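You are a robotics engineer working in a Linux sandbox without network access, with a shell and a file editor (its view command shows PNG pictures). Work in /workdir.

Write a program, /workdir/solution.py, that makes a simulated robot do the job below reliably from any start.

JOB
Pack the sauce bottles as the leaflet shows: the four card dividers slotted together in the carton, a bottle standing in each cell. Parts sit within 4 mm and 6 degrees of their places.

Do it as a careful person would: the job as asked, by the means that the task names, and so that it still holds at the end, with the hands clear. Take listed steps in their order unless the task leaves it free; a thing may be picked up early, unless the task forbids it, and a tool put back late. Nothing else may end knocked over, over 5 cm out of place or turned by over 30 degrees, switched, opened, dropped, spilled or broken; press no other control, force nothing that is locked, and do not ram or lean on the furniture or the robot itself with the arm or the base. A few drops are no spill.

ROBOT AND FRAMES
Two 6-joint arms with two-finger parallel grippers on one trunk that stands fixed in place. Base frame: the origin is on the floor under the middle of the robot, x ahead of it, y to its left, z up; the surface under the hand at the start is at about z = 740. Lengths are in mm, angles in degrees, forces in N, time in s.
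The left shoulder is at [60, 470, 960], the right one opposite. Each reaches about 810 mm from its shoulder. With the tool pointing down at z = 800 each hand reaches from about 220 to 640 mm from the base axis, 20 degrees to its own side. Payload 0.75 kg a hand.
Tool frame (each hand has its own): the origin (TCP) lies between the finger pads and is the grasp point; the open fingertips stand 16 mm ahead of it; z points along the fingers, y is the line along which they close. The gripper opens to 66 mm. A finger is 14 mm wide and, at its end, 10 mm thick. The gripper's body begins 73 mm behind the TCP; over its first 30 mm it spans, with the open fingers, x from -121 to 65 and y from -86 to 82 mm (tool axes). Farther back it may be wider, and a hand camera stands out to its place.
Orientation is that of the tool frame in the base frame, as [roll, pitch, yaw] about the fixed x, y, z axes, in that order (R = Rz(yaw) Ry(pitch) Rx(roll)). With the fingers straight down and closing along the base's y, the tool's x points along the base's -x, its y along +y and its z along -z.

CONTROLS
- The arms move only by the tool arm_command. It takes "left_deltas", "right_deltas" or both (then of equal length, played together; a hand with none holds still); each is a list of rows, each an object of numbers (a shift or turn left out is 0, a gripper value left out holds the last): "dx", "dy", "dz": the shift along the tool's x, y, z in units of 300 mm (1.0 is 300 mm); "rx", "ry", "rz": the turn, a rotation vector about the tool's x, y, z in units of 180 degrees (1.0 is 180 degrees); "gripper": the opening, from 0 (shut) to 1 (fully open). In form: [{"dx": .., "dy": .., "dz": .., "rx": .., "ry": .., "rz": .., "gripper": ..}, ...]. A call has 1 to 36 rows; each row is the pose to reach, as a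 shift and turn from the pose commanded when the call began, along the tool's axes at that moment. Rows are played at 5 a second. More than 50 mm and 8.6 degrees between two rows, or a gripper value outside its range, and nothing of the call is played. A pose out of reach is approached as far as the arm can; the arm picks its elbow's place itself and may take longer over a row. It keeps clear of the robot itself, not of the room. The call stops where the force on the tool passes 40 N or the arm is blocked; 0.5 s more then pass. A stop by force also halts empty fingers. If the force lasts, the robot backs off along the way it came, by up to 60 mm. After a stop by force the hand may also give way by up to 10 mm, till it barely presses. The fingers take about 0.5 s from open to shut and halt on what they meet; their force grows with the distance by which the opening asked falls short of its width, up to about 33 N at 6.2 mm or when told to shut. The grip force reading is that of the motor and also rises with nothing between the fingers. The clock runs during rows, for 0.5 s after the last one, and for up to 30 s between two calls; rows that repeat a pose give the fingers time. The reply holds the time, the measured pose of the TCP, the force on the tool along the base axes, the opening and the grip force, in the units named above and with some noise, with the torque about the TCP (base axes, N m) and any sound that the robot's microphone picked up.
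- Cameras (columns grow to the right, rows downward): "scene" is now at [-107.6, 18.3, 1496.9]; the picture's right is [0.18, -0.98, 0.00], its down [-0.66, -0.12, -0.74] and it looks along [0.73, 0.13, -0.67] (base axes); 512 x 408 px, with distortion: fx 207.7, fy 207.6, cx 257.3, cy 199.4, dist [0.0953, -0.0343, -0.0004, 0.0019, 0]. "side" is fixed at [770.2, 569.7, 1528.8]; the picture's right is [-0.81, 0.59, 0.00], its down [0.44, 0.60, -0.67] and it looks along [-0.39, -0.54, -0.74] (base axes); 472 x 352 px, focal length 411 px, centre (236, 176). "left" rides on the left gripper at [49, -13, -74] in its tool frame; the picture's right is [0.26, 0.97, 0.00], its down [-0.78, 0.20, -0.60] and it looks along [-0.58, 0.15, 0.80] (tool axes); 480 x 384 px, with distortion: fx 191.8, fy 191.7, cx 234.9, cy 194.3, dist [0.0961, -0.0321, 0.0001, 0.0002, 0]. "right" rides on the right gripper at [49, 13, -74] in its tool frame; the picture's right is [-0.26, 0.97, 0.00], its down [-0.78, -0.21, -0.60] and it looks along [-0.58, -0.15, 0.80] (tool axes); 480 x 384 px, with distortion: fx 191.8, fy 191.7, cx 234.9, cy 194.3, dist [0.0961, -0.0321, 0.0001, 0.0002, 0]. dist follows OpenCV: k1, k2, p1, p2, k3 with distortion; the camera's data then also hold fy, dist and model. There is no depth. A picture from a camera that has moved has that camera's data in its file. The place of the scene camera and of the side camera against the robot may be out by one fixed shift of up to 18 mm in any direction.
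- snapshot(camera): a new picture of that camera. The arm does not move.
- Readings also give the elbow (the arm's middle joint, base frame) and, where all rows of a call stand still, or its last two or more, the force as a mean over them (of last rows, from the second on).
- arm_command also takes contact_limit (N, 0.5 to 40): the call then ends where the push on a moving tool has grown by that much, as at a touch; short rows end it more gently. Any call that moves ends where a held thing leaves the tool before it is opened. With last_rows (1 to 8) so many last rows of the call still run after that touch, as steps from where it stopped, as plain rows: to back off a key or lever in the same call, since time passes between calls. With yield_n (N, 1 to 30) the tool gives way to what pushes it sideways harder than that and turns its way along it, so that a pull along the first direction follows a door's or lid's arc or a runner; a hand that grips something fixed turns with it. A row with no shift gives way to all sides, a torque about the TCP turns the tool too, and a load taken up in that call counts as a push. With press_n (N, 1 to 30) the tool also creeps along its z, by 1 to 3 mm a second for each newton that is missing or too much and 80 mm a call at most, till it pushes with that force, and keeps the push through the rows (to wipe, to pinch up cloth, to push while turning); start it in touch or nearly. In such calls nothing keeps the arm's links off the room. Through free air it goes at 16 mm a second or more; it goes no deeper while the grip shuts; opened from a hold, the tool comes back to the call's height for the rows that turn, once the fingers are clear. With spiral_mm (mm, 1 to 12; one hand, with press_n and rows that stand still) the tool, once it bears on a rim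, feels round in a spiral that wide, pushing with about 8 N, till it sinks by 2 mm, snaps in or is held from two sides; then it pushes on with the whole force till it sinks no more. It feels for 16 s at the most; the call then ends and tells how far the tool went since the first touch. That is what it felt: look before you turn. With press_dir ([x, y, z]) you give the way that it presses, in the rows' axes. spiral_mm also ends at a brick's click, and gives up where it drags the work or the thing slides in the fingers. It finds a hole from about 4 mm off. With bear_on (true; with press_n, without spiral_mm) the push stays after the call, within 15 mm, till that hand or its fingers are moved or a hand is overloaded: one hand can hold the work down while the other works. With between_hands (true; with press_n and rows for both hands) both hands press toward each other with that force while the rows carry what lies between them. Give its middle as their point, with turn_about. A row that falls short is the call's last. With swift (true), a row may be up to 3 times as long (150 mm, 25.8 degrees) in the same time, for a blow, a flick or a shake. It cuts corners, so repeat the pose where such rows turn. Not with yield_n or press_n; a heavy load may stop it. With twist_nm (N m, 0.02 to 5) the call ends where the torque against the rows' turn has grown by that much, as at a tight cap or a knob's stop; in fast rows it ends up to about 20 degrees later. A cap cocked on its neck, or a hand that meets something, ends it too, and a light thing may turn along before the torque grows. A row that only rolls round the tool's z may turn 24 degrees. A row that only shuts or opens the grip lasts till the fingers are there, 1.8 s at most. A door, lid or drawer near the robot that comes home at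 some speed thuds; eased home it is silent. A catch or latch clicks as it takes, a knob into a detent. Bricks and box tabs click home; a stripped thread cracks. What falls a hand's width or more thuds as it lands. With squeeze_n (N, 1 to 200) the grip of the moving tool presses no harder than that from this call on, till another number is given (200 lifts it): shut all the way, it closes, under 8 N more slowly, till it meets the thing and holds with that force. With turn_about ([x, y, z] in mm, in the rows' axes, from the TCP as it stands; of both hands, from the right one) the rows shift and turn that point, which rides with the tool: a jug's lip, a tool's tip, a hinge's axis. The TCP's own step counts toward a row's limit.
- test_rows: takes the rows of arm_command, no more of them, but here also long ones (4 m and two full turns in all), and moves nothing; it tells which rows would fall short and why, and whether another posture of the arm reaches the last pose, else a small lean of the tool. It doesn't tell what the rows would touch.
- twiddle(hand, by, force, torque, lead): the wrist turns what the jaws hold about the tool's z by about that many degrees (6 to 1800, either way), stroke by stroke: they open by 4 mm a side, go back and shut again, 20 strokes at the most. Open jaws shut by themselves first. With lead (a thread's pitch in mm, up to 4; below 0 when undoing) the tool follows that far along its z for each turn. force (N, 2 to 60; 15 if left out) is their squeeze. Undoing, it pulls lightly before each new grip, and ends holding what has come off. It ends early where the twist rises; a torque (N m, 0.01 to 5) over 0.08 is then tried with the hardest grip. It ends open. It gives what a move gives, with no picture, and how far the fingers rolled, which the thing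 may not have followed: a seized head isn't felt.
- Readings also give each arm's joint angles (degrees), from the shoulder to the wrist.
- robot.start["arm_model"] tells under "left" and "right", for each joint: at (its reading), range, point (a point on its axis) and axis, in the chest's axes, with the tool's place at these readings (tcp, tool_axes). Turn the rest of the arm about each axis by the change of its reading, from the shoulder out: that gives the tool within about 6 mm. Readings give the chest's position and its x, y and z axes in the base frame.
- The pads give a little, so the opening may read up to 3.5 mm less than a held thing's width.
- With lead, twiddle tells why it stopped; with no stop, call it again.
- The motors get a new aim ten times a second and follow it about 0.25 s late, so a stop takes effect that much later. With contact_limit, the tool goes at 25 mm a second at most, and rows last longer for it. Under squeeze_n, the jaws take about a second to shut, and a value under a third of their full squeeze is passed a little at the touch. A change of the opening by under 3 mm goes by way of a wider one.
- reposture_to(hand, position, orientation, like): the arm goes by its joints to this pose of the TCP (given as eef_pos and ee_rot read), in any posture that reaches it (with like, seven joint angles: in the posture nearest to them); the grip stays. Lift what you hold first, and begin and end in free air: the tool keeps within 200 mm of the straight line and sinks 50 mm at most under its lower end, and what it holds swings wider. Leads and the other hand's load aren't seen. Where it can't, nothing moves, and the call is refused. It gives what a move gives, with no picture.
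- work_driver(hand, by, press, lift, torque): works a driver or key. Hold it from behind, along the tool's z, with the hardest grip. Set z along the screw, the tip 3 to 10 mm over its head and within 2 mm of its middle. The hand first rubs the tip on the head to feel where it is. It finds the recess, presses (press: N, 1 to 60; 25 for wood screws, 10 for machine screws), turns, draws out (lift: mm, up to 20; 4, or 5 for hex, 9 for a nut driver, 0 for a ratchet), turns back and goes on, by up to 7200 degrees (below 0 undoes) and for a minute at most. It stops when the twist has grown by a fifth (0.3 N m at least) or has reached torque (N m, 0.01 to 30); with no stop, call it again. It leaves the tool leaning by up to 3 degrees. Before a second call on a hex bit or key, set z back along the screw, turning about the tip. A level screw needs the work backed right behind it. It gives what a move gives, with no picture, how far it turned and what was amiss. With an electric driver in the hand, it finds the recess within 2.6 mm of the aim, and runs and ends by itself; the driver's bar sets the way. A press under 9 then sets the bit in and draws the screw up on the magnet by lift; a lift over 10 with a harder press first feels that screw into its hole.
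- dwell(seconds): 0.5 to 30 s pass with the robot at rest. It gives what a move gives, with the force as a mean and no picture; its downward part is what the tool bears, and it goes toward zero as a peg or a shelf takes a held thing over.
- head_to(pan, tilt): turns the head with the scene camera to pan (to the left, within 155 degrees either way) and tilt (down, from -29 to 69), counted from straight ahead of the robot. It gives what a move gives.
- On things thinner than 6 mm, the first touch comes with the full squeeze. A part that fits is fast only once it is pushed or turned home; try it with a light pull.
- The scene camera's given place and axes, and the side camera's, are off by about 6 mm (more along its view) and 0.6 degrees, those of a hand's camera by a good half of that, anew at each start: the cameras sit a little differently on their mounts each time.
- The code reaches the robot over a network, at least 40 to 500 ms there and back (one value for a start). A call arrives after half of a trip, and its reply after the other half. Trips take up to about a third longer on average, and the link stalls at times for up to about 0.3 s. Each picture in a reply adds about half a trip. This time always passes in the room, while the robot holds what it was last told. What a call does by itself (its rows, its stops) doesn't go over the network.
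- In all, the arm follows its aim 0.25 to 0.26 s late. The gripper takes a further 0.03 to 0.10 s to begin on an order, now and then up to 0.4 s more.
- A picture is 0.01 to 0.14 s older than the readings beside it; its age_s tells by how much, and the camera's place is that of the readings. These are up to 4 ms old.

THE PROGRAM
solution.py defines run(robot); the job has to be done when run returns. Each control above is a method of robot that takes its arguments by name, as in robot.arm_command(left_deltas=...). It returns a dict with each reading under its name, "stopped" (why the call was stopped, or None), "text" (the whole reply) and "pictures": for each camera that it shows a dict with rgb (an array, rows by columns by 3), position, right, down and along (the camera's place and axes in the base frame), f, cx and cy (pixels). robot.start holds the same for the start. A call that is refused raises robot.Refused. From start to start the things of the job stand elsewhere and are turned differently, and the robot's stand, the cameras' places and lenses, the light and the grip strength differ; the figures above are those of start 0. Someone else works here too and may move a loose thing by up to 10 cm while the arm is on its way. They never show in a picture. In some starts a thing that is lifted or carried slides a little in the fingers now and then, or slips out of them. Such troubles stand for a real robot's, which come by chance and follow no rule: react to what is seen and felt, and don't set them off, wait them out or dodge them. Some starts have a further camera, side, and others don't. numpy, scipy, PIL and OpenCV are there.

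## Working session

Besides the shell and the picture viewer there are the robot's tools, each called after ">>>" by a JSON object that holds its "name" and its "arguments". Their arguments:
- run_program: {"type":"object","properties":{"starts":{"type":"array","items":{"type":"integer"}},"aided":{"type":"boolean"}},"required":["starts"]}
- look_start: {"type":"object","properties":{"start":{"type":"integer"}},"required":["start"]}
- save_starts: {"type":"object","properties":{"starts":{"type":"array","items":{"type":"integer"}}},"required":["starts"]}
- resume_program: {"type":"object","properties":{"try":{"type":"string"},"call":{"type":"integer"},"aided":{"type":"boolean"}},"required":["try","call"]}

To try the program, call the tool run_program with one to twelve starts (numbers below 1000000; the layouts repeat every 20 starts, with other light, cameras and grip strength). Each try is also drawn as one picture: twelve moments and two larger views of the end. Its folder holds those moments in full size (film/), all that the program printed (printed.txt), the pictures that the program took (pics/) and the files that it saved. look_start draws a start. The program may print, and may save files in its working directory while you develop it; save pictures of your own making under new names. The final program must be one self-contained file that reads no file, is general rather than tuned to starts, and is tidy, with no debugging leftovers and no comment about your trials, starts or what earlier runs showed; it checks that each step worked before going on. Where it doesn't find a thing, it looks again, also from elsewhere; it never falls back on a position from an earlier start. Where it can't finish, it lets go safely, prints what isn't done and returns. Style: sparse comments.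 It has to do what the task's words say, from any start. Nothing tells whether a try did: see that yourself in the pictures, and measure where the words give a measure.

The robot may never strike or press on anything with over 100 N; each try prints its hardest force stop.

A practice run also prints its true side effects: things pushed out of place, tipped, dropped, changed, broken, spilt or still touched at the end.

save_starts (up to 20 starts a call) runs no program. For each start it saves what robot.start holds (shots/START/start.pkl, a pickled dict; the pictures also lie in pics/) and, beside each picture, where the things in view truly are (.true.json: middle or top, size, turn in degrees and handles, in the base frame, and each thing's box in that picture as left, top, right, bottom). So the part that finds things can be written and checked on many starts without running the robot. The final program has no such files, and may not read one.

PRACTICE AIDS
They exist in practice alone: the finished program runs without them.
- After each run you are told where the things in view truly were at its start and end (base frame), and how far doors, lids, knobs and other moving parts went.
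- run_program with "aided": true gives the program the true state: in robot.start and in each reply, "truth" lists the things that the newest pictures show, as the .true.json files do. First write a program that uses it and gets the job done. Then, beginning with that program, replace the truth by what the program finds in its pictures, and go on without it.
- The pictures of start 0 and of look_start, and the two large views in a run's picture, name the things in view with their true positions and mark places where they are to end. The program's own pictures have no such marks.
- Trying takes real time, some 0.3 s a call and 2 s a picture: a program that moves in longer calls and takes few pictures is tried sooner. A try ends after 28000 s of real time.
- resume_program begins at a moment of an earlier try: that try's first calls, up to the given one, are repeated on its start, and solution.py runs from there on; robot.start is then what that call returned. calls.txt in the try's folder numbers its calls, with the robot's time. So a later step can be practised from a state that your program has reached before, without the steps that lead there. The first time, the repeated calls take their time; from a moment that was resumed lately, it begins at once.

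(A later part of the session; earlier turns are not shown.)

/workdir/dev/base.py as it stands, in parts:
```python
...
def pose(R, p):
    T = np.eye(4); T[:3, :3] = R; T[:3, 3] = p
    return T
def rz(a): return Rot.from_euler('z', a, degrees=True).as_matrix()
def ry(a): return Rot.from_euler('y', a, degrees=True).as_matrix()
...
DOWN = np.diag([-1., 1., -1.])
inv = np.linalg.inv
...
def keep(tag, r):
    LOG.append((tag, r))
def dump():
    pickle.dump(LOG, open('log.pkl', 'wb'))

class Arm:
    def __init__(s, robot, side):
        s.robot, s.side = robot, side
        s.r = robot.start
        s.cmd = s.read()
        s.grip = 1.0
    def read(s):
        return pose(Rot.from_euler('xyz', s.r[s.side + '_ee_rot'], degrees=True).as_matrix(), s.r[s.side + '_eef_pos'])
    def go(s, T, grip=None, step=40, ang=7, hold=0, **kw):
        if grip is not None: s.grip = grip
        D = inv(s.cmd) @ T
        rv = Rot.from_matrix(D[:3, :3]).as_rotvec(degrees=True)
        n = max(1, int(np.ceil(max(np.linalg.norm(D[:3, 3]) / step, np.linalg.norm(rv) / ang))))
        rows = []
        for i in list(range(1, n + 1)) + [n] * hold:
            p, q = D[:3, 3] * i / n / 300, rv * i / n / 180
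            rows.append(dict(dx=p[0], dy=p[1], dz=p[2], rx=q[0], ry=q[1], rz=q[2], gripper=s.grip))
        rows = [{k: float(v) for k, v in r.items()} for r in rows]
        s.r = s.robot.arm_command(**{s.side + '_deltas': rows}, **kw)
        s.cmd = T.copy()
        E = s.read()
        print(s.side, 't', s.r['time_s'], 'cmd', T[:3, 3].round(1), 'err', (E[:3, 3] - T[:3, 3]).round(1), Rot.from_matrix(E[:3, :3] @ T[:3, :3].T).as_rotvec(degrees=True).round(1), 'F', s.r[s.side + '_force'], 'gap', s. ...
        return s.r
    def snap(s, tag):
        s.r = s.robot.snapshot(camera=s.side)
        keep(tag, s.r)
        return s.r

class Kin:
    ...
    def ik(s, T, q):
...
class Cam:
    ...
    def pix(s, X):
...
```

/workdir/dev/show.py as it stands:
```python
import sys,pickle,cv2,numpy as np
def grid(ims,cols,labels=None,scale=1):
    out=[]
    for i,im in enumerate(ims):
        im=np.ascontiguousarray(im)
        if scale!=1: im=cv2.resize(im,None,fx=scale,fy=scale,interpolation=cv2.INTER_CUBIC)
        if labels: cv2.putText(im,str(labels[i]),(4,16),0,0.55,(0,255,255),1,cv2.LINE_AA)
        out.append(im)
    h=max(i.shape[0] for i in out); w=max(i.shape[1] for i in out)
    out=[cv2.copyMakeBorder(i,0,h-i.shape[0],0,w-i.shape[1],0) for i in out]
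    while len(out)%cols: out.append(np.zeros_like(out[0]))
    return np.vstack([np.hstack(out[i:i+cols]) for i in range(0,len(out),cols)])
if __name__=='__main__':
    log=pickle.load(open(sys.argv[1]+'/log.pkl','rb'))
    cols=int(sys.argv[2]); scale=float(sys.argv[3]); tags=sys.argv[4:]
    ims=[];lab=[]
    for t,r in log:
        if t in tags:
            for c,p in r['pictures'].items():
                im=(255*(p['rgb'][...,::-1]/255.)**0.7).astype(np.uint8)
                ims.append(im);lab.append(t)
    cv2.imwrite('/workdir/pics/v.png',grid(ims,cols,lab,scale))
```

```bash
cd /workdir; python3 - <<'E'
s=open('dev/base.py').read()
s=s.replace("""        s.grip = 1.0
""","""        s.grip = 1.0
        s.kin = Kin(robot.start, side)
    def q(s): return np.array(s.r[s.side + '_joint angles'])[s.kin.idx]
    def ok(s, T):
        q = s.kin.ik(T, s.q())
        return q is not None and (q > s.kin.range[:, 0] + 2).all() and (q < s.kin.range[:, 1] - 2).all() and q[2] > 20
""")
s=s.replace("""        if grip is not None: s.grip = grip
""","""        if grip is not None: s.grip = grip
        if not s.ok(T):
            print('UNREACHABLE', T[:3, 3]); return None
""")
s=s.replace("""        s.cmd = T.copy()
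        E = s.read()
""","""        s.cmd = T.copy()
        E = s.read()
        keep('go', dict(side=s.side, cmd=T.copy(), r={k: v for k, v in s.r.items() if k != 'pictures'}))
        if 'measured one' in s.r['text']: s.cmd = E.copy()
        extra = [l for l in s.r['text'].split('\\n') if l.split(':')[0] not in s.r]
        if extra: print(extra)
""")
s=s.replace("""        s.r = s.robot.snapshot(camera=s.side)
        keep(tag, s.r)
        return s.r""","""        r = s.robot.snapshot(camera=s.side)
        r['arm'] = {k: v for k, v in s.r.items() if k != 'pictures'}
        keep(tag, r)
        return r""")
open('dev/base.py','w').write(s)
E
cat > dev/e2.py <<'E'
def P(yaw, lean, p): return pose(rz(yaw) @ ry(-lean) @ DOWN, p)
def run(robot):
    keep('start', robot.start)
    L, R = Arm(robot, 'left'), Arm(robot, 'right')
    L.go(P(-20, 45, [590, 200, 1000]), hold=1); L.snap('leaf1')
    L.go(P(-20, 45, [650, 160, 1000]), hold=1); L.snap('leaf2')
    L.go(P(-25, 40, [650, 90, 1000]), hold=1); L.snap('leaf3')
    L.go(P(-25, 45, [590, 160, 900]), hold=1); L.snap('leaf4')
    L.go(P(-25, 45, [590, 80, 900]), hold=1); L.snap('leaf5')
    L.go(P(-25, 45, [590, 160, 950]))
    L.go(P(-45, 0, [300, 250, 1000]))
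    R.go(P(20, 45, [620, -130, 1000]), hold=1); R.snap('leaf6')
    R.go(P(25, 45, [660, -70, 1000]), hold=1); R.snap('leaf7')
    R.go(P(25, 45, [600, -70, 920]), hold=1); R.snap('leaf8')
    R.go(P(25, 45, [600, -130, 1000]))
    # gripper seen from the other hand
    L.go(P(0, 0, [330, 60, 1000]), hold=1)
    R.go(P(90, 45, [330, -170, 1060]), hold=1); R.snap('grip1')
    L.go(P(-90, 0, [330, 60, 1000]), hold=1); R.snap('grip2')
    L.go(P(-90, 0, [330, 60, 1000]), grip=0, hold=4); R.snap('grip3')
    L.go(P(-45, 0, [300, 250, 1000]), grip=1)
    # bottle
    R.go(P(0, 0, [300, -359, 900]), hold=1); R.snap('bot1')
    R.go(P(20, 0, [330, -359, 870]), hold=1); R.snap('bot2')
    R.go(P(20, 30, [280, -380, 850]), hold=1); R.snap('bot3')
    R.go(P(20, 0, [300, -359, 1000]))
    for g in (1, .75, .5, .25, 0):
        R.go(P(0, -20, [450, -300, 1000]), grip=g, hold=4); R.snap('rfin%g' % g)
    for g in (1, .75, .5, .25, 0):
        L.go(P(0, -20, [450, 300, 950]), grip=g, hold=4); L.snap('lfin%g' % g)
    # carton views
    k = 0
    for yaw, lean, p in [(-79, 0, [417, 40, 940]), (-79, 0, [417, 40, 900]), (-79, 0, [400, 50, 870]), (-45, 0, [400, 30, 900]), (11, 0, [400, 15, 900]), (11, 0, [380, 15, 870]), (11, 20, [350, 15, 900]), (-79, 20, [417, 60, 920])]:
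        L.go(P(yaw, lean, p), grip=1, hold=1); L.snap('box%d' % k); k += 1
    # friction
    T0 = P(-79, 10, [417, 40, 930])
    L.go(T0, hold=1)
    rng = np.random.default_rng(0)
    for ax in range(3):
        for v in [2, 4, 6, 8, 10, 12, 10, 8, 6, 4, 2, 0, -2, -4, -2, 0]:
            T = T0.copy(); T[ax, 3] += v
            L.go(T)
    for i in range(24):
        T = T0.copy(); T[:3, 3] += rng.normal(0, 6, 3); T[:3, :3] = Rot.from_rotvec(rng.normal(0, 1.5, 3), degrees=True).as_matrix() @ T[:3, :3]
        L.go(T, hold=int(i % 3) * 2); L.snap('jit%d' % i)
    L.go(P(-45, 0, [300, 250, 1000]))
    dump()
E
cat dev/base.py dev/e2.py > solution.py
```

```text
(no output)
```

>>> {"name": "run_program", "arguments": {"starts": [6], "aided": true}}

```text
start 6: the program ran to its end; ended at 160 s after 166 calls; force stops 0; side effects: none; picture: runs/004_start6/film.png
truly, at the start (base frame, mm): bottle carton middle [417.0, 15.0, 792.0], turned -79.0 degrees; card divider middle [336.0, 201.0, 786.0], turned -82.0 degrees; card divider middle [380.0, 206.0, 786.0], turned -82.0 degrees; card divider middle [425.0, 212.0, 786.0], turned -82.0 degrees; card divider middle [469.0, 218.0, 786.0], turned -82.0 degrees; sauce bottle middle [414.0, -162.0, 788.0], turned 97.0 degrees; sauce bottle middle [391.0, -256.0, 788.0], turned 144.0 degrees; sauce bottle middle [477.0, -340.0, 788.0], turned -92.0 degrees; sauce bottle middle [538.0, -286.0, 788.0], turned -111.0 degrees; sauce bottle middle [330.0, -359.0, 788.0], turned -174.0 degrees; sauce bottle middle [561.0, -134.0, 788.0], turned -96.0 degrees; sauce bottle middle [346.0, -155.0, 788.0], turned -180.0 degrees; sauce bottle middle [280.0, -215.0, 788.0], turned 40.0 degrees; sauce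 bottle middle [484.0, -191.0, 788.0], turned 40.0 degrees; divider holder middle [402.0, 209.0, 755.0], turned -82.0 degrees; lock lead middle [368.0, 394.0, 743.0]
truly, at the end (base frame, mm): bottle carton middle [417.0, 15.0, 792.0], turned -79.0 degrees; card divider middle [336.0, 201.0, 786.0], turned -82.0 degrees; card divider middle [380.0, 206.0, 786.0], turned -82.0 degrees; card divider middle [425.0, 212.0, 786.0], turned -82.0 degrees; card divider middle [469.0, 218.0, 786.0], turned -82.0 degrees; sauce bottle middle [414.0, -162.0, 788.0], turned 97.0 degrees; sauce bottle middle [391.0, -256.0, 788.0], turned 144.0 degrees; sauce bottle middle [477.0, -340.0, 788.0], turned -92.0 degrees; sauce bottle middle [538.0, -286.0, 788.0], turned -111.0 degrees; sauce bottle middle [330.0, -359.0, 788.0], turned -174.0 degrees; sauce bottle middle [561.0, -134.0, 788.0], turned -96.0 degrees; sauce bottle middle [346.0, -155.0, 788.0], turned -180.0 degrees; sauce bottle middle [280.0, -215.0, 788.0], turned 40.0 degrees; sauce bottle middle [484.0, -191.0, 788.0], turned 40.0 degrees; divider holder middle [402.0, 209.0, 755.0], turned -82.0 degrees; lock lead middle [368.0, 394.0, 743.0]
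 1.3  0.  -9. ] [ 0.5  0.6 -0.3] F [8.4, -9.9, -0.5] gap 66.1 None []
left t 127.9 cmd [419.5  46.3 929.2] err [-3.7 -1.   2. ] [-0.3  0.1 -0.4] F [-7.2, 9.4, -0.9] gap 66.1 None []
left t 129.3 cmd [422.4  40.6 925.5] err [-2.  -2.6  3.1] [-0.2 -0.1 -0.2] F [2.3, -3.7, 2.5] gap 66.1 None []
left t 131.2 cmd [410.9  38.7 929. ] err [ 1.2  2.7 -0.8] [ 0.1 -0.   0. ] F [-5.8, 7.4, -1.3] gap 66.1 None []
left t 132.3 cmd [413.1  39.2 934.7] err [ 0.7  2.5 -4.2] [0.1 0.5 0.1] F [-4.3, 5.5, -3.2] gap 66.1 None []
left t 133.7 cmd [425.1  44.7 931.6] err [-2.3 -0.6  2.4] [-0.1 -0.2  0.2] F [-2.6, 1.7, 0.3] gap 66.1 None []
left t 135.6 cmd [427.8  47.9 932.1] err [-3.2 -1.5 -9.1] [ 0.8  1.  -0. ] F [9.1, -10.7, 0.2] gap 66.1 None []
left t 136.7 cmd [409.3  42.4 932.6] err [ 1.  -0.3 -7.8] [ 0.5  0.5 -0.3] F [9.3, -10.8, -0.7] gap 66.1 None []
left t 138.1 cmd [414.4  33.  940.4] err [-2.6 -0.3  2.2] [ 0.1 -0.  -0.5] F [-2.5, 1.7, 0.4] gap 66.1 None []
left t 140.0 cmd [426.5  47.9 933.8] err [ 0.4  0.9 -8.4] [0.7 0.7 0.1] F [9.8, -10.3, -0.3] gap 66.1 None []
left t 141.2 cmd [423.   36.3 940.9] err [0.6 2.8 2.9] [-0.2  0.2  0. ] F [-7.4, 9.0, -1.6] gap 66.1 None []
left t 142.6 cmd [417.3  52.  931.1] err [-1.6 -1.1 -9. ] [ 0.6  0.8 -0. ] F [7.8, -7.9, -0.6] gap 66.1 None []
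left t 144.5 cmd [409.3  43.8 933.5] err [0.1 2.3 0.4] [ 0.1  0.3 -0. ] F [-6.3, 8.4, -1.9] gap 66.1 None []
left t 145.6 cmd [415.3  49.4 927.4] err [-0.5 -1.1 -3. ] [0.5 0.2 0. ] F [6.5, -6.2, 0.9] gap 66.1 None []
left t 147.1 cmd [418.   36.5 922. ] err [0.8 2.1 1. ] [-0.   0.1  0.3] F [-8.0, 9.2, -1.8] gap 66.1 None []
left t 148.9 cmd [416.   33.6 935.2] err [ 1.5  3.1 -8.4] [0.6 0.9 0.1] F [-2.7, 3.4, -3.1] gap 66.1 None []
left t 150.0 cmd [403.5  42.3 926.5] err [ 3.1  1.6 -8.5] [0.4 0.5 0.2] F [9.6, -9.9, 0.6] gap 66.1 None []
left t 151.4 cmd [421.2  35.4 938.5] err [-2.3  0.1  0.9] [ 0.1  0.1 -0.4] F [-5.2, 4.6, 0.2] gap 66.1 None []
left t 153.3 cmd [421.7  45.1 930.5] err [-0.3 -0.2 -9.6] [0.6 0.6 0. ] F [8.1, -8.3, -0.5] gap 66.1 None []
left t 154.4 cmd [408.5  41.6 926.6] err [ 2.7  1.6 -8.3] [ 0.6  0.7 -0.2] F [9.2, -10.5, -0.2] gap 66.1 None []
left t 155.9 cmd [419.2  47.9 929.9] err [-2.4 -0.5  1.3] [ 0.  -0.  -0.6] F [-8.1, 9.0, -1.2] gap 66.1 None []
left t 157.7 cmd [402.8  47.4 932. ] err [ 1.9  0.6 -8.6] [0.4 0.7 0.2] F [9.3, -9.9, -0.1] gap 66.1 None []
left t 159.8 cmd [ 300.  250. 1000.] err [ 0.7 -4.  -3. ] [-0.5 -0.2 -0.7] F [4.8, -5.1, 0.9] gap 66.1 None []
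```

```bash
cd /workdir; grep -n -E "UNRE|^\[" runs/004_start6/printed.txt | cut -c1-300; python3 - <<'E'
import sys; sys.path.insert(0,'dev')
from show import *
log=dict(pickle.load(open('runs/004_start6/log.pkl','rb')))
ims=[list(log['leaf%d'%i]['pictures'].values())[0]['rgb'][::-1,::-1,::-1] for i in (2,3,4,5,7,8)]
cv2.imwrite('pics/v.png',grid(ims,3,[2,3,4,5,7,8],1.2))
E
```

```text
3:UNREACHABLE [ 650.   90. 1000.]
9:UNREACHABLE [ 660.  -70. 1000.]
```

View /workdir/pics/v.png

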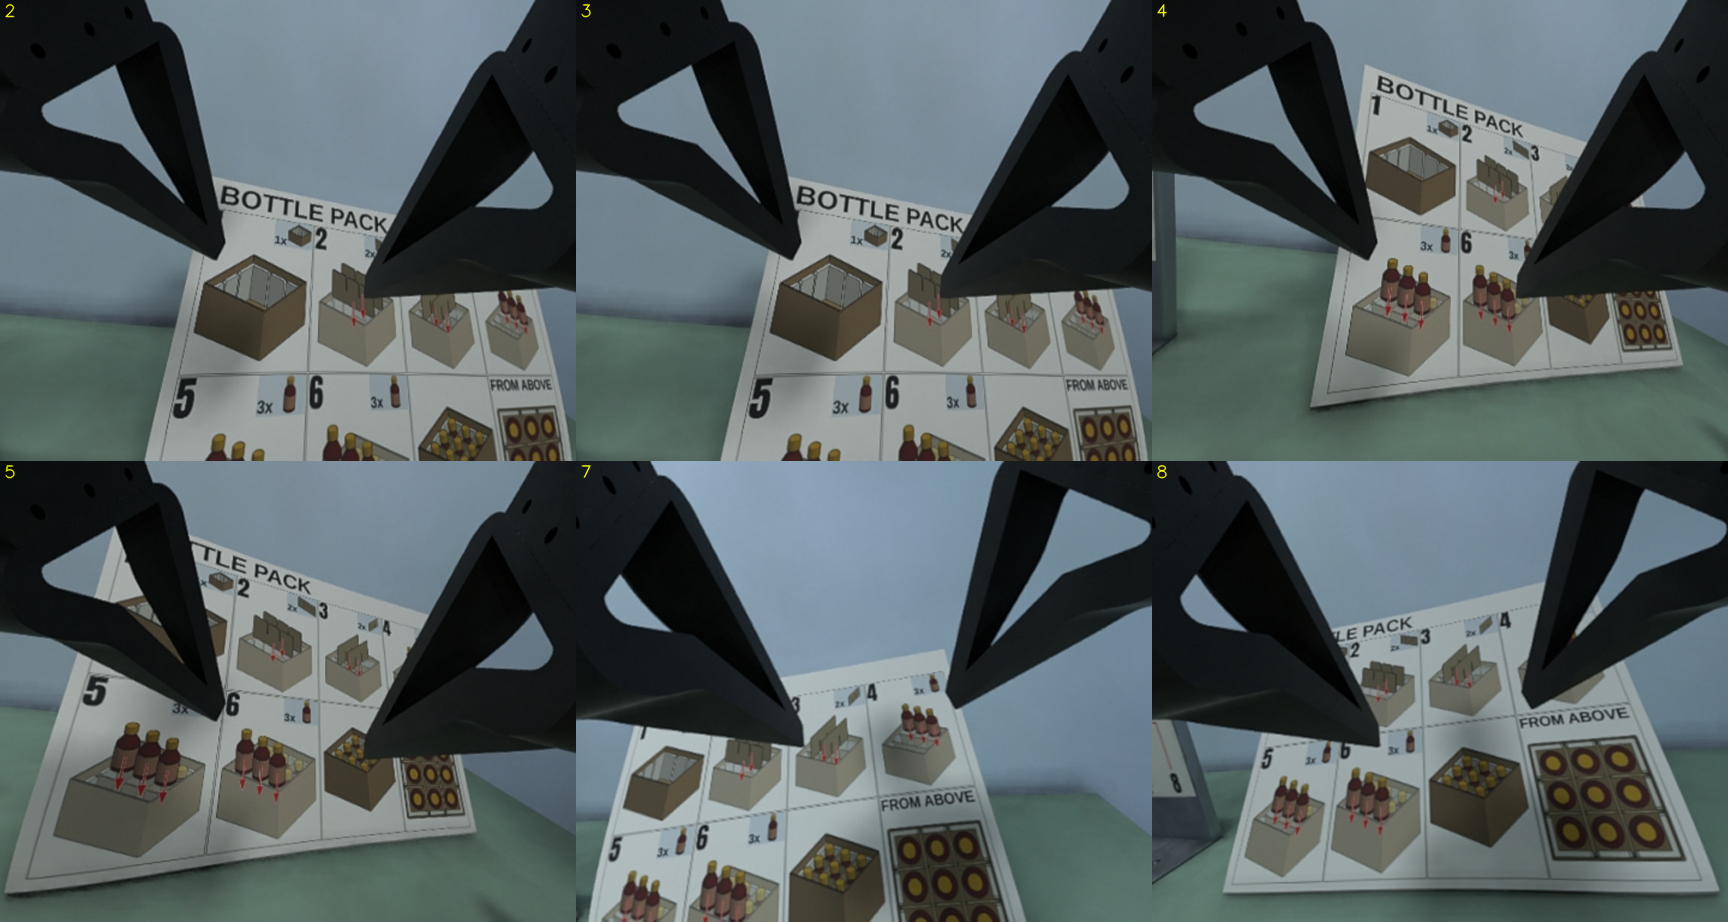

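```bash
cd /workdir
python3 dev/show.py runs/004_start6 3 1.2 grip1 grip2 grip3 bot1 bot2 bot3
```

```text
(no output)
```

View /workdir/pics/v.png

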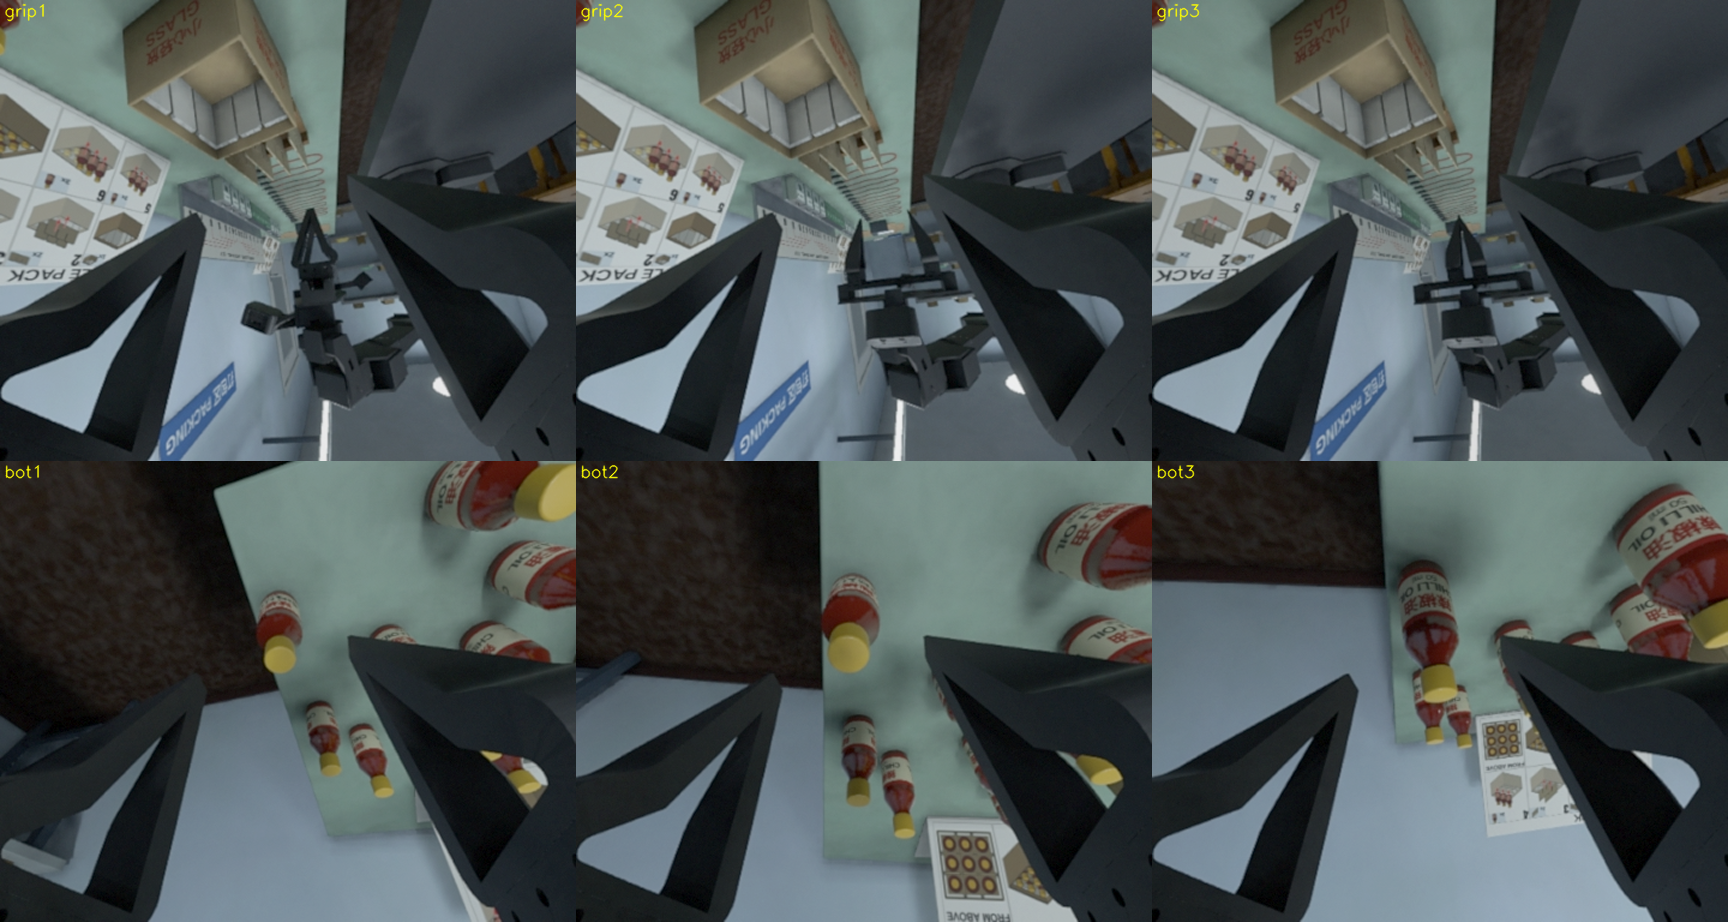

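```bash
cd /workdir; python3 - <<'E'
import sys; sys.path.insert(0,'dev')
from show import *
log=dict(pickle.load(open('runs/004_start6/log.pkl','rb')))
ims=[(255*(log[t]['pictures']['left']['rgb'][:260,60:480,::-1]/255.)**0.75).astype(np.uint8) for t in ('box2','box6')]
cv2.imwrite('pics/v.png',grid(ims,1,None,3))
E
```

```text
(no output)
```

View /workdir/pics/v.png

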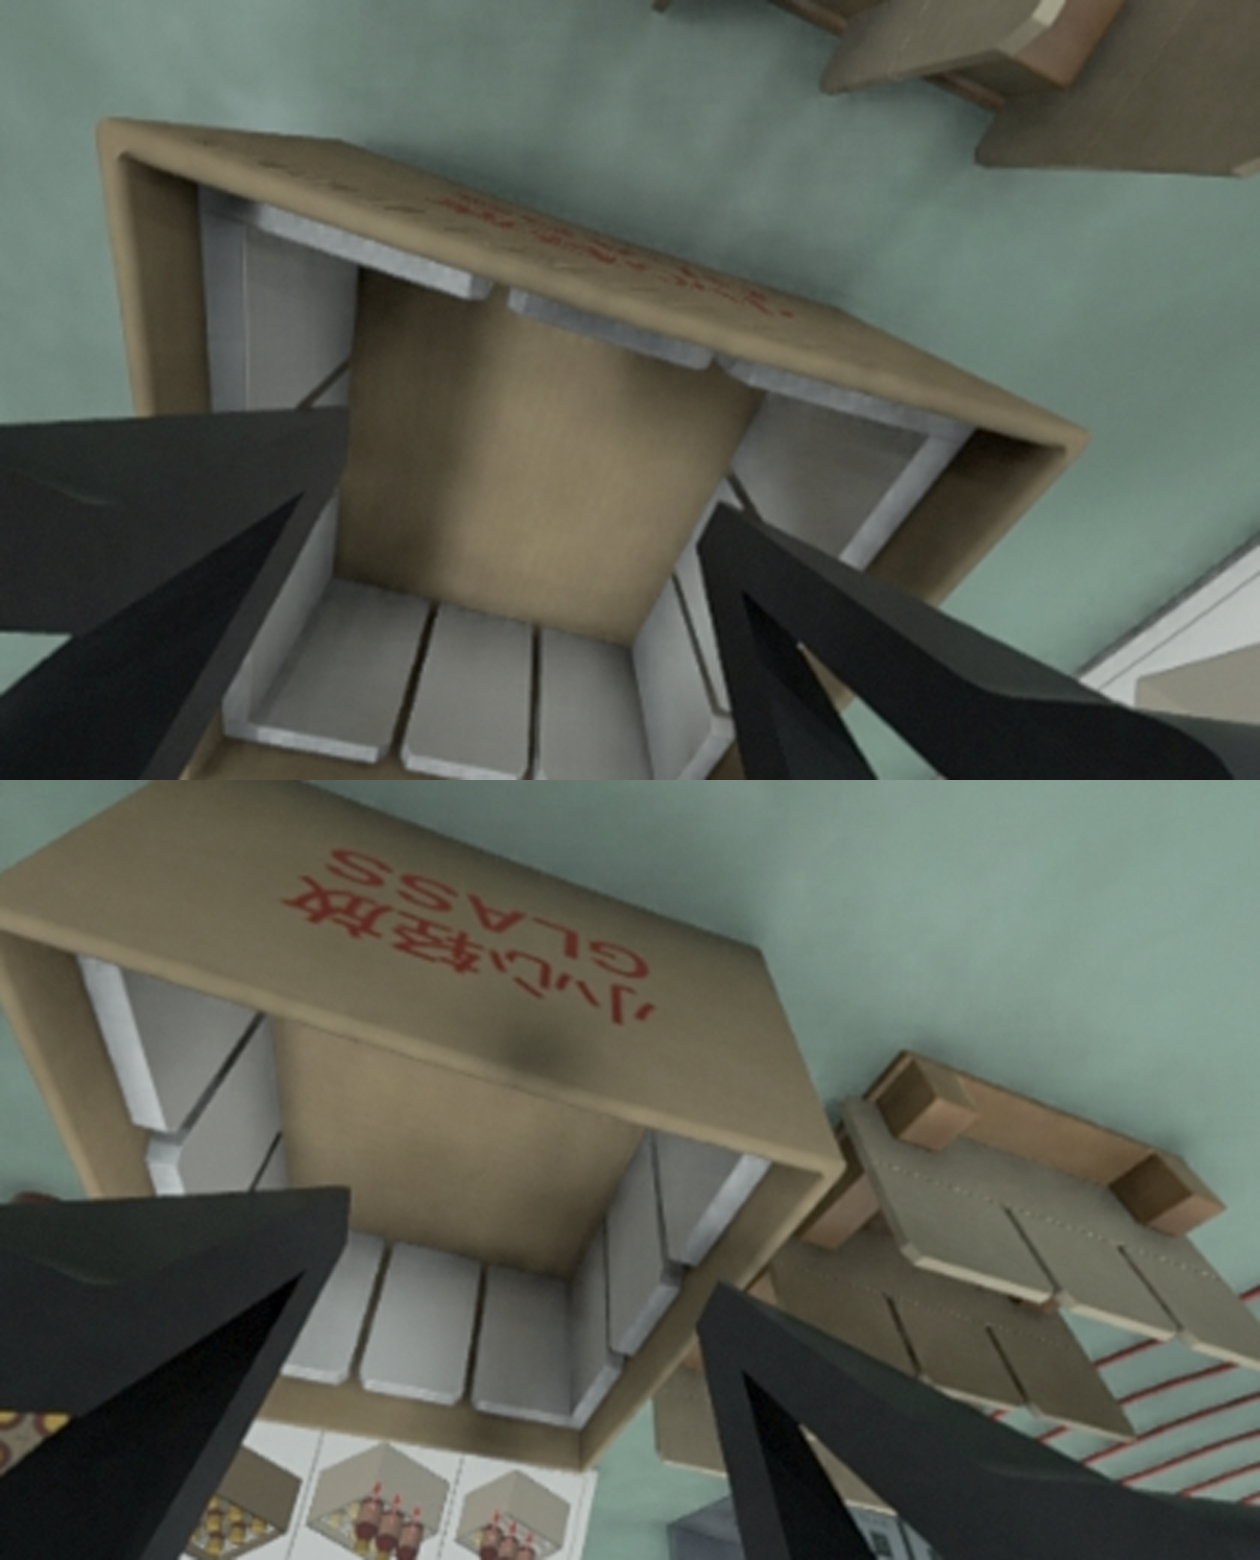

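```bash
cd /workdir; python3 - <<'E'
import sys; sys.path.insert(0,'dev')
from show import *
log=dict(pickle.load(open('runs/004_start6/log.pkl','rb')))
ims=[(255*(list(log[t]['pictures'].values())[0]['rgb'][100:,:,::-1]/255.)**0.5).astype(np.uint8) for t in ('lfin1','lfin0.5','lfin0','rfin0')]
cv2.imwrite('pics/v.png',grid(ims,2,None,2))
for g in (1,.75,.5,.25,0): print(log['lfin%g'%g]['arm']['left_finger_gap'],log['rfin%g'%g]['arm']['right_finger_gap'],log['rfin%g'%g]['arm']['right_finger_force'])
E
```

```text
65.9 66.2 0.0
50.0 50.3 0.0
32.9 33.0 0.2
16.9 17.1 0.1
0.3 0.0 25.8
```

View /workdir/pics/v.png

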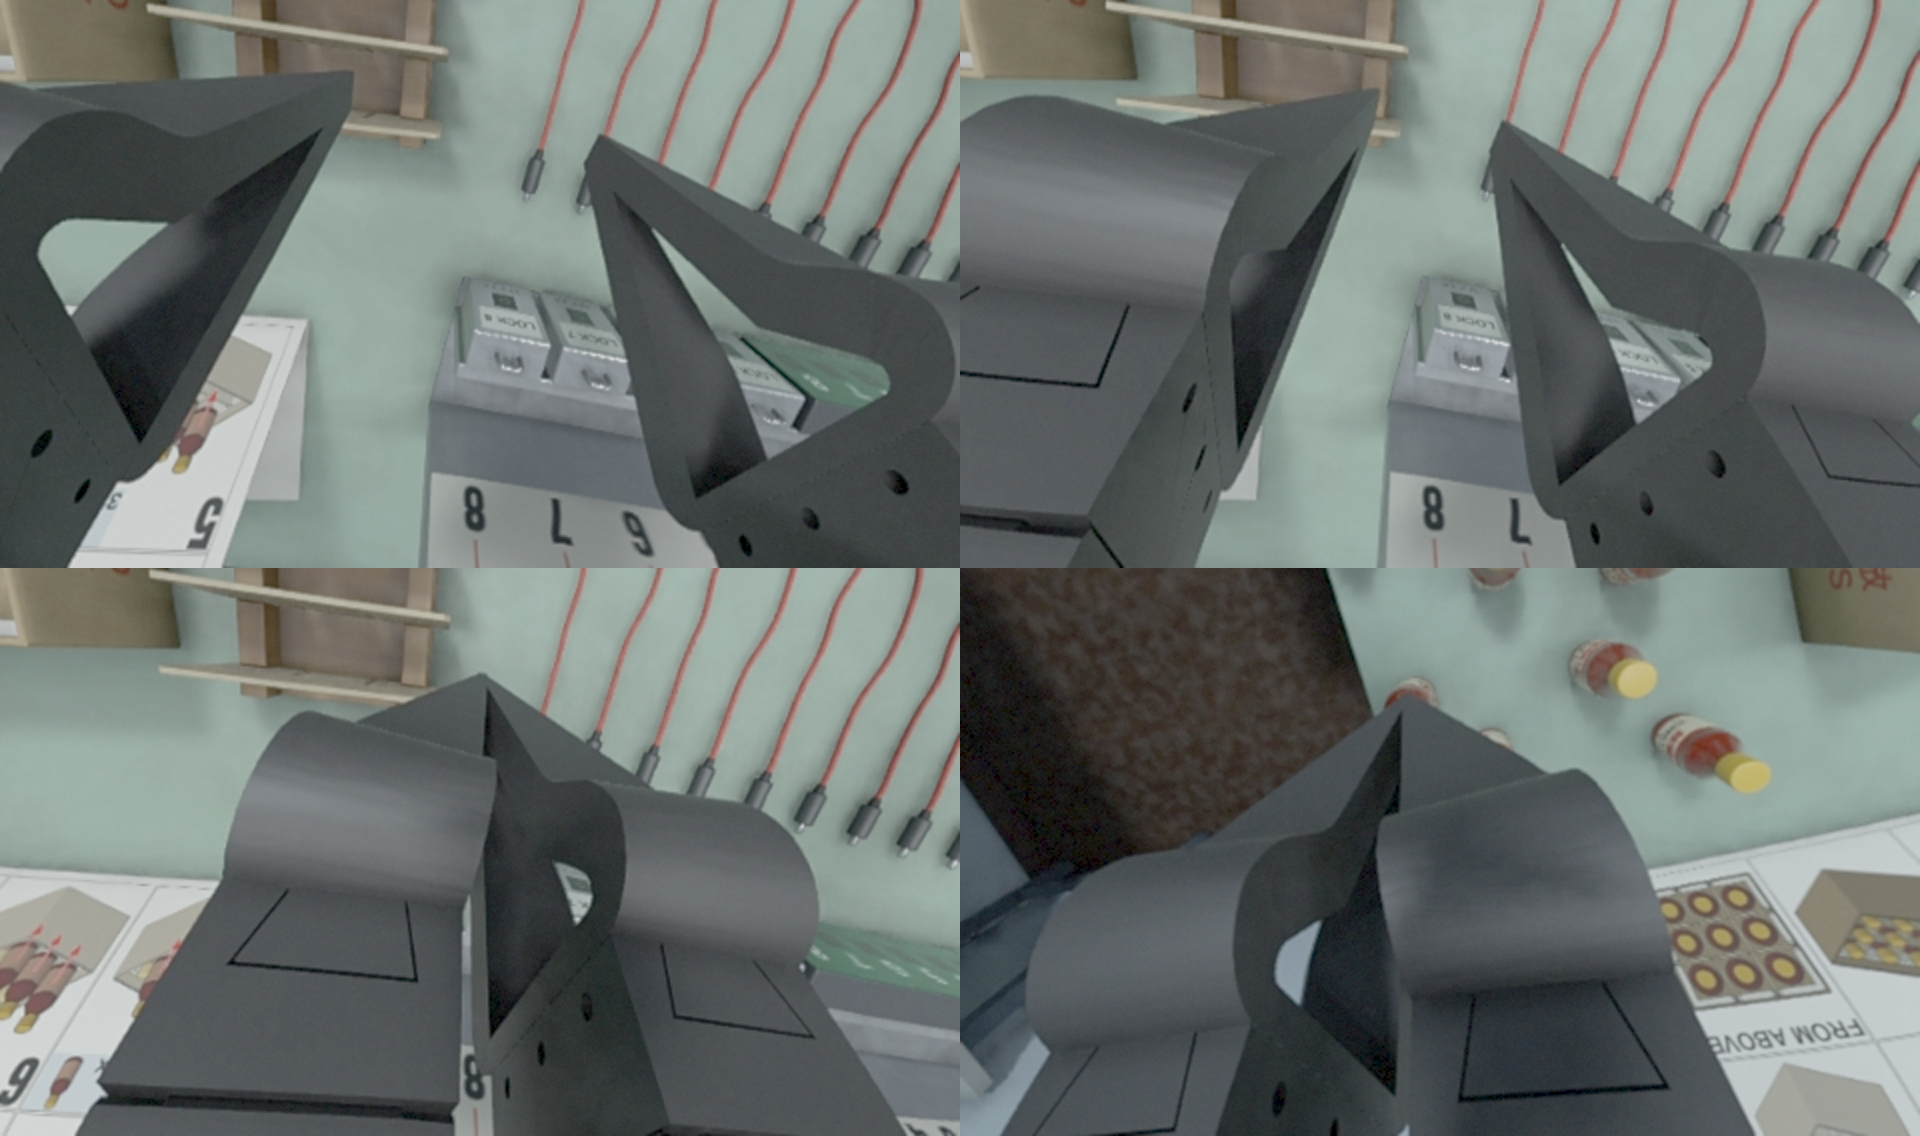

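```bash
cd /workdir; cat > dev/vis0.py <<'E'
from scipy import ndimage
def twist(x):
    return pose(cv2.Rodrigues(np.radians(np.asarray(x[3:], float)))[0], x[:3])
def untwist(T):
    return np.r_[T[:3, 3], np.degrees(cv2.Rodrigues(np.ascontiguousarray(T[:3, :3]))[0][:, 0])]
def apply(T, P): return P @ T[:3, :3].T + T[:3, 3]
def unit(v): return v / np.maximum(np.linalg.norm(v, axis=-1, keepdims=True), 1e-9)
def lookup(img, uv):
    m = uv.reshape(-1, 2).astype(np.float32)
    n = len(m); w = 1024
    m = np.vstack([m, np.zeros((-n % w, 2), np.float32)]).reshape(-1, w, 2)
    out = cv2.remap(img, m, None, cv2.INTER_LINEAR, borderMode=cv2.BORDER_REPLICATE)
    return out.reshape((-1,) + img.shape[2:])[:n].reshape(uv.shape[:-1] + img.shape[2:])

def carton_boxes(h=78.5, H=104, tw=4, tf=4, tp=8, zp=84, sc=22.5, sw=4):
    i = h - tw
    B = [([-h, -h, 0], [h, h, tf], 1)]
    for k in range(4):
        R = np.round(rz(90 * k))
        for lo, hi, m in [([i, -h, 0], [h, h, H], 1), ([i - tp, -i, tf], [i, -sc - sw / 2, zp], 0), ([i - tp, -sc + sw / 2, tf], [i, sc - sw / 2, zp], 0), ([i - tp, sc + sw / 2, tf], [i, i, zp], 0)]:
            a, b = R @ lo, R @ hi
            B.append((np.minimum(a, b), np.maximum(a, b), m))
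    return B
class Shape:
    def __init__(s, B, counts=None, gap=3.0):
        s.lo = np.array([b[0] for b in B], float); s.hi = np.array([b[1] for b in B], float); s.mat = np.array([b[2] for b in B])
        P, D, C = [], [], []
        k = 0
        for lo, hi in zip(s.lo, s.hi):
            for a in range(3):
                n = int((hi[a] - lo[a] - 8) / gap) if counts is None else counts[k]
                k += 1; C.append(n)
                if n <= 0: continue
                for u in (lo, hi):
                    for v in (lo, hi):
                        p = np.zeros((n, 3)); p[:, a] = np.linspace(lo[a] + 5, hi[a] - 5, n); p[:, (a + 1) % 3] = u[(a + 1) % 3]; p[:, (a + 2) % 3] = v[(a + 2) % 3]
                        P.append(p); D.append(np.tile(np.eye(3)[a], (n, 1)))
        s.P, s.D, s.counts = np.vstack(P), np.vstack(D), C
    def cast(s, o, d):
        d = np.where(np.abs(d) < 1e-9, 1e-9, d)[:, None, :]
        a, b = (s.lo - o) / d, (s.hi - o) / d
        tn, tf = np.minimum(a, b).max(2), np.maximum(a, b).min(2)
        t = np.where((tn < tf) & (tn > 0), tn, np.inf)
        k = t.argmin(1); t = t.min(1)
        return t, np.where(np.isfinite(t), s.mat[k], 0)
def edges(cam, sh, T, eps=1.3):
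    o = inv(T)[:3, 3]
    v = sh.P - o; L = np.linalg.norm(v, axis=1); d = v / L[:, None]
    X = apply(T, sh.P); uv = cam.pix(X)
    h, w = cam.rgb.shape[:2]
    ok = (X[:, 2] > 20) & (np.hypot(X[:, 0], X[:, 1]) < 1.55 * X[:, 2]) & (uv > 4).all(1) & (uv < [w - 5, h - 5]).all(1)
    i = np.nonzero(ok)[0]
    i = i[sh.cast(o, d[i])[0] > L[i] - 1.0]
    i = i[lookup(cam.free, uv[i]) > .5]
    N = unit(np.cross(d[i], sh.D[i]))
    n = cam.pix(apply(T, sh.P[i] + N * 0.1)) - uv[i]
    t = unit(cam.pix(apply(T, sh.P[i] + sh.D[i] * 0.1)) - uv[i])
    n2 = np.c_[-t[:, 1], t[:, 0]]
    k = (n * n2).sum(1) / 0.1
    off = N * (eps / k)[:, None]
    ma, mb = sh.cast(o, unit(v[i] + off))[1], sh.cast(o, unit(v[i] - off))[1]
    g = ma != mb
    return i[g], n2[g] * np.sign(ma - mb)[g, None]
def prep(cam, hand=True):
    f = cam.rgb.astype(np.float32)
    cam.f32 = cv2.GaussianBlur(f, (0, 0), 0.5)
    g = cv2.GaussianBlur(f, (0, 0), 0.7) + 6
    cam.warm = np.log(g[..., 0] / g[..., 2])
    cam.free = np.ones(f.shape[:2], np.float32)
    if hand:
        dark = ((g.max(2) < 75) & (cam.warm < 0.1)).astype(np.uint8)
        dark = cv2.morphologyEx(dark, cv2.MORPH_OPEN, np.ones((5, 5)))
        dark[:125] = 0
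        cam.free = 1 - cv2.dilate(dark, np.ones((9, 9))).astype(np.float32)
def search(cam, uv, n, rng):
    ts = np.arange(-rng - 2, rng + 2.01, 0.5)
    t = np.c_[n[:, 1], -n[:, 0]]
    pts = uv[:, None, None, :] + ts[None, :, None, None] * n[:, None, None, :] + np.array([-1., 0, 1])[None, None, :, None] * t[:, None, None, :]
    W = lookup(cam.warm, pts).mean(2); C = lookup(cam.f32, pts).mean(2)
    step = W[:, 6:] - W[:, :-6]
    tt = ts[3:-3]
    k = (step * (1 - 0.4 * (tt / (rng + 1)) ** 2)).argmax(1)
    r = np.arange(len(uv))
    dc = unit(C[r, k + 6] - C[r, k])
    G = ((C[:, 2:] - C[:, :-2]) * dc[:, None, :]).sum(2)
    win = np.clip(k[:, None] + 2 + np.arange(-2, 3), 1, G.shape[1] - 2)
    j = win[r, G[r[:, None], win].argmax(1)]
    a, b, c = G[r, j - 1], G[r, j], G[r, j + 1]
    sub = np.clip(0.5 * (a - c) / np.minimum(a - 2 * b + c, -1e-6), -1, 1)
    return ts[1:-1][j] + 0.5 * sub, step[r, k]
def jac(cam, T, P, n):
    base = cam.pix(apply(T, P))
    return np.stack([((cam.pix(apply(T @ twist(e * 0.01), P)) - base) * n).sum(1) / 0.01 for e in np.eye(6)], 1)
def refine(cam, sh, T, ranges=(6, 4, 3, 2, 2)):
    for rng in ranges:
        i, n = edges(cam, sh, T)
        P = sh.P[i]; uv = cam.pix(apply(T, P))
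        off, st = search(cam, uv, n, rng)
        w0 = np.clip((st - 0.08) / 0.15, 0, 1)
        J = jac(cam, T, P, n); x = np.zeros(6)
        for c in (rng, rng * .6, rng * .4):
            r = off - J @ x
            w = w0 / (1 + (r / c) ** 2) ** 2
            x = np.linalg.solve(J.T @ (J * w[:, None]) + 1e-2 * np.eye(6), J.T @ (w * off))
        T = T @ twist(x)
    r = off - J @ x
    return T, dict(i=i, n=n, q=uv + n * off[:, None], w=w, r=r, score=(w0 * (np.abs(r) < 0.8)).mean())
def coarse(cam, sh, T):
    i, n = edges(cam, sh, T, 3)
    k = np.linspace(0, len(i) - 1, min(250, len(i))).astype(int); i, n = i[k], n[k]
    W = cv2.GaussianBlur(cam.warm, (0, 0), 1.5)
    res = []
    sh2 = np.mgrid[-30:31:2, -30:31:2].reshape(2, -1).T
    for yaw in range(-8, 9, 2):
        T1 = T @ twist([0, 0, 0, 0, 0, yaw])
        X = apply(T1, sh.P[i])
        for a in range(-8, 9):
            Ts = np.array([twist([0, 0, 0, a, b, 0]) for b in range(-8, 9)])
            uv = cam.pix(np.einsum('kij,nj->kni', Ts[:, :3, :3], X))
            sc = np.clip((lookup(W, uv + 3 * n) - lookup(W, uv - 3 * n)) / 0.3, -0.5, 1).mean(1)
            res.append((sc.max(), Ts[sc.argmax()] @ T1))
    res.sort(key=lambda r: -r[0])
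    return res
def overlay(cam, sh, T, info, scale=2):
    im = cv2.resize((255 * (cam.rgb[..., ::-1] / 255.) ** .7).astype(np.uint8), None, fx=scale, fy=scale, interpolation=cv2.INTER_CUBIC)
    uv = (cam.pix(apply(T, sh.P[info['i']])) + .5) * scale - .5
    for p, w in zip(uv, info['w']):
        cv2.circle(im, tuple(np.round(p * 16).astype(int).tolist()), 16, (0, 255, 0) if w > .4 else (0, 0, 255), -1, cv2.LINE_AA, 4)
    return im
E
cat > /tmp/c.py <<'E'
exec(open('/workdir/dev/base.py').read()); exec(open('/workdir/dev/vis0.py').read())
import sys,time; sys.path.insert(0,'/workdir/dev')
from show import grid
from scipy.optimize import least_squares
np.set_printoptions(precision=2,suppress=True,linewidth=150)
log=dict(pickle.load(open('/workdir/runs/004_start6/log.pkl','rb')))
W=pose(rz(-79),[417,15,740])
par=np.array([104,4,4,8,84,22.5,4.])
sh=Shape(carton_boxes(78.5,*par)); counts=sh.counts
tags=['box%d'%i for i in range(8)]+['jit0','jit5']
cams=[];Ts=[]
for t in tags:
    c=Cam(log[t]['pictures']['left']); prep(c); t0=time.time()
    res=coarse(c,sh,inv(c.T)@W)
    T,info=max((refine(c,sh,r[1]) for r in res[:3]),key=lambda r:r[1]['score'])
    print(t,res[0][0],info['score'],time.time()-t0)
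    cams.append(c);Ts.append(T)
for it in range(5):
    out=[refine(c,sh,T,(4,3,3) if it<3 else (2,2)) for c,T in zip(cams,Ts)]
    def f(x):
        s2=Shape(carton_boxes(78.5,*x[:7]),counts)
        return np.concatenate([((c.pix(apply(T@twist(x[7+6*k:13+6*k]),s2.P[i['i']]))-i['q'])*i['n']).sum(1)*np.sqrt(i['w']) for k,(c,(T,i)) in enumerate(zip(cams,out))])
    r=least_squares(f,np.r_[par,np.zeros(6*len(cams))],loss='soft_l1',f_scale=0.5,max_nfev=6)
    par=r.x[:7]; Ts=[o[0]@twist(r.x[7+6*k:13+6*k]) for k,o in enumerate(out)]
    sh=Shape(carton_boxes(78.5,*par),counts)
    print(par,np.array([o[1]['score'] for o in out]))
for t,c,T in zip(tags,cams,Ts):
    print(t,untwist(inv(c.T)@W@inv(T)))
cv2.imwrite('/workdir/pics/v.png',grid([overlay(cams[k],sh,*refine(cams[k],sh,Ts[k],(2,)))[:600,100:] for k in (0,2,4,6)],2))
E
python3 /tmp/c.py
```

```text
box0 0.7492557 0.7246609 1.2367041110992432
box1 0.60169053 0.6141728 1.1046788692474365
box2 0.59272546 0.6506903 1.1203725337982178
box3 0.716401 0.69571686 0.7448923587799072
box4 0.59620273 0.559471 0.7668473720550537
box5 0.68183047 0.541121 0.7694425582885742
box6 0.6925567 0.63461804 0.7707316875457764
box7 0.5214458 0.53809094 0.8388283252716064
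jit0 0.6869112 0.6503367 0.771186351776123
jit5 0.6702861 0.66834974 0.8319439888000488
[105.97   3.8    5.96   7.06  86.61  23.07   4.25] [0.54 0.62 0.66 0.69 0.55 0.53 0.65 0.54 0.61 0.63]
[106.34   3.76   7.22   7.04  87.    23.16   4.33] [0.82 0.79 0.83 0.82 0.73 0.81 0.78 0.72 0.8  0.79]
[106.38   3.75   7.53   7.05  87.05  23.18   4.36] [0.82 0.79 0.82 0.83 0.72 0.84 0.8  0.71 0.8  0.79]
[106.44   3.76   7.69   7.03  87.09  23.19   4.34] [0.82 0.79 0.82 0.83 0.72 0.83 0.8  0.71 0.79 0.78]
[106.47   3.76   7.74   7.03  87.12  23.19   4.33] [0.82 0.79 0.81 0.83 0.72 0.83 0.8  0.71 0.79 0.79]
box0 [ 3.44  3.74 -8.89  0.48 -1.36 -1.48]
box1 [ 3.84  3.17 -8.95  0.32 -1.37 -1.6 ]
box2 [ 3.44  2.87 -9.33  0.23 -1.28 -1.73]
box3 [ 4.2   6.22 -8.35  1.32 -0.95 -1.26]
box4 [ 0.52 10.51 -6.    2.09  0.66  0.05]
box5 [ 0.34 10.76 -5.74  2.16  0.93 -0.04]
box6 [ 0.92  9.05 -3.26  1.72  1.58  0.08]
box7 [ 2.58  5.11 -9.32  0.01 -0.48 -2.15]
jit0 [ 3.32  3.72 -9.14  0.11 -1.05 -1.82]
jit5 [ 3.37  4.08 -9.23  0.15 -1.09 -1.85]
```

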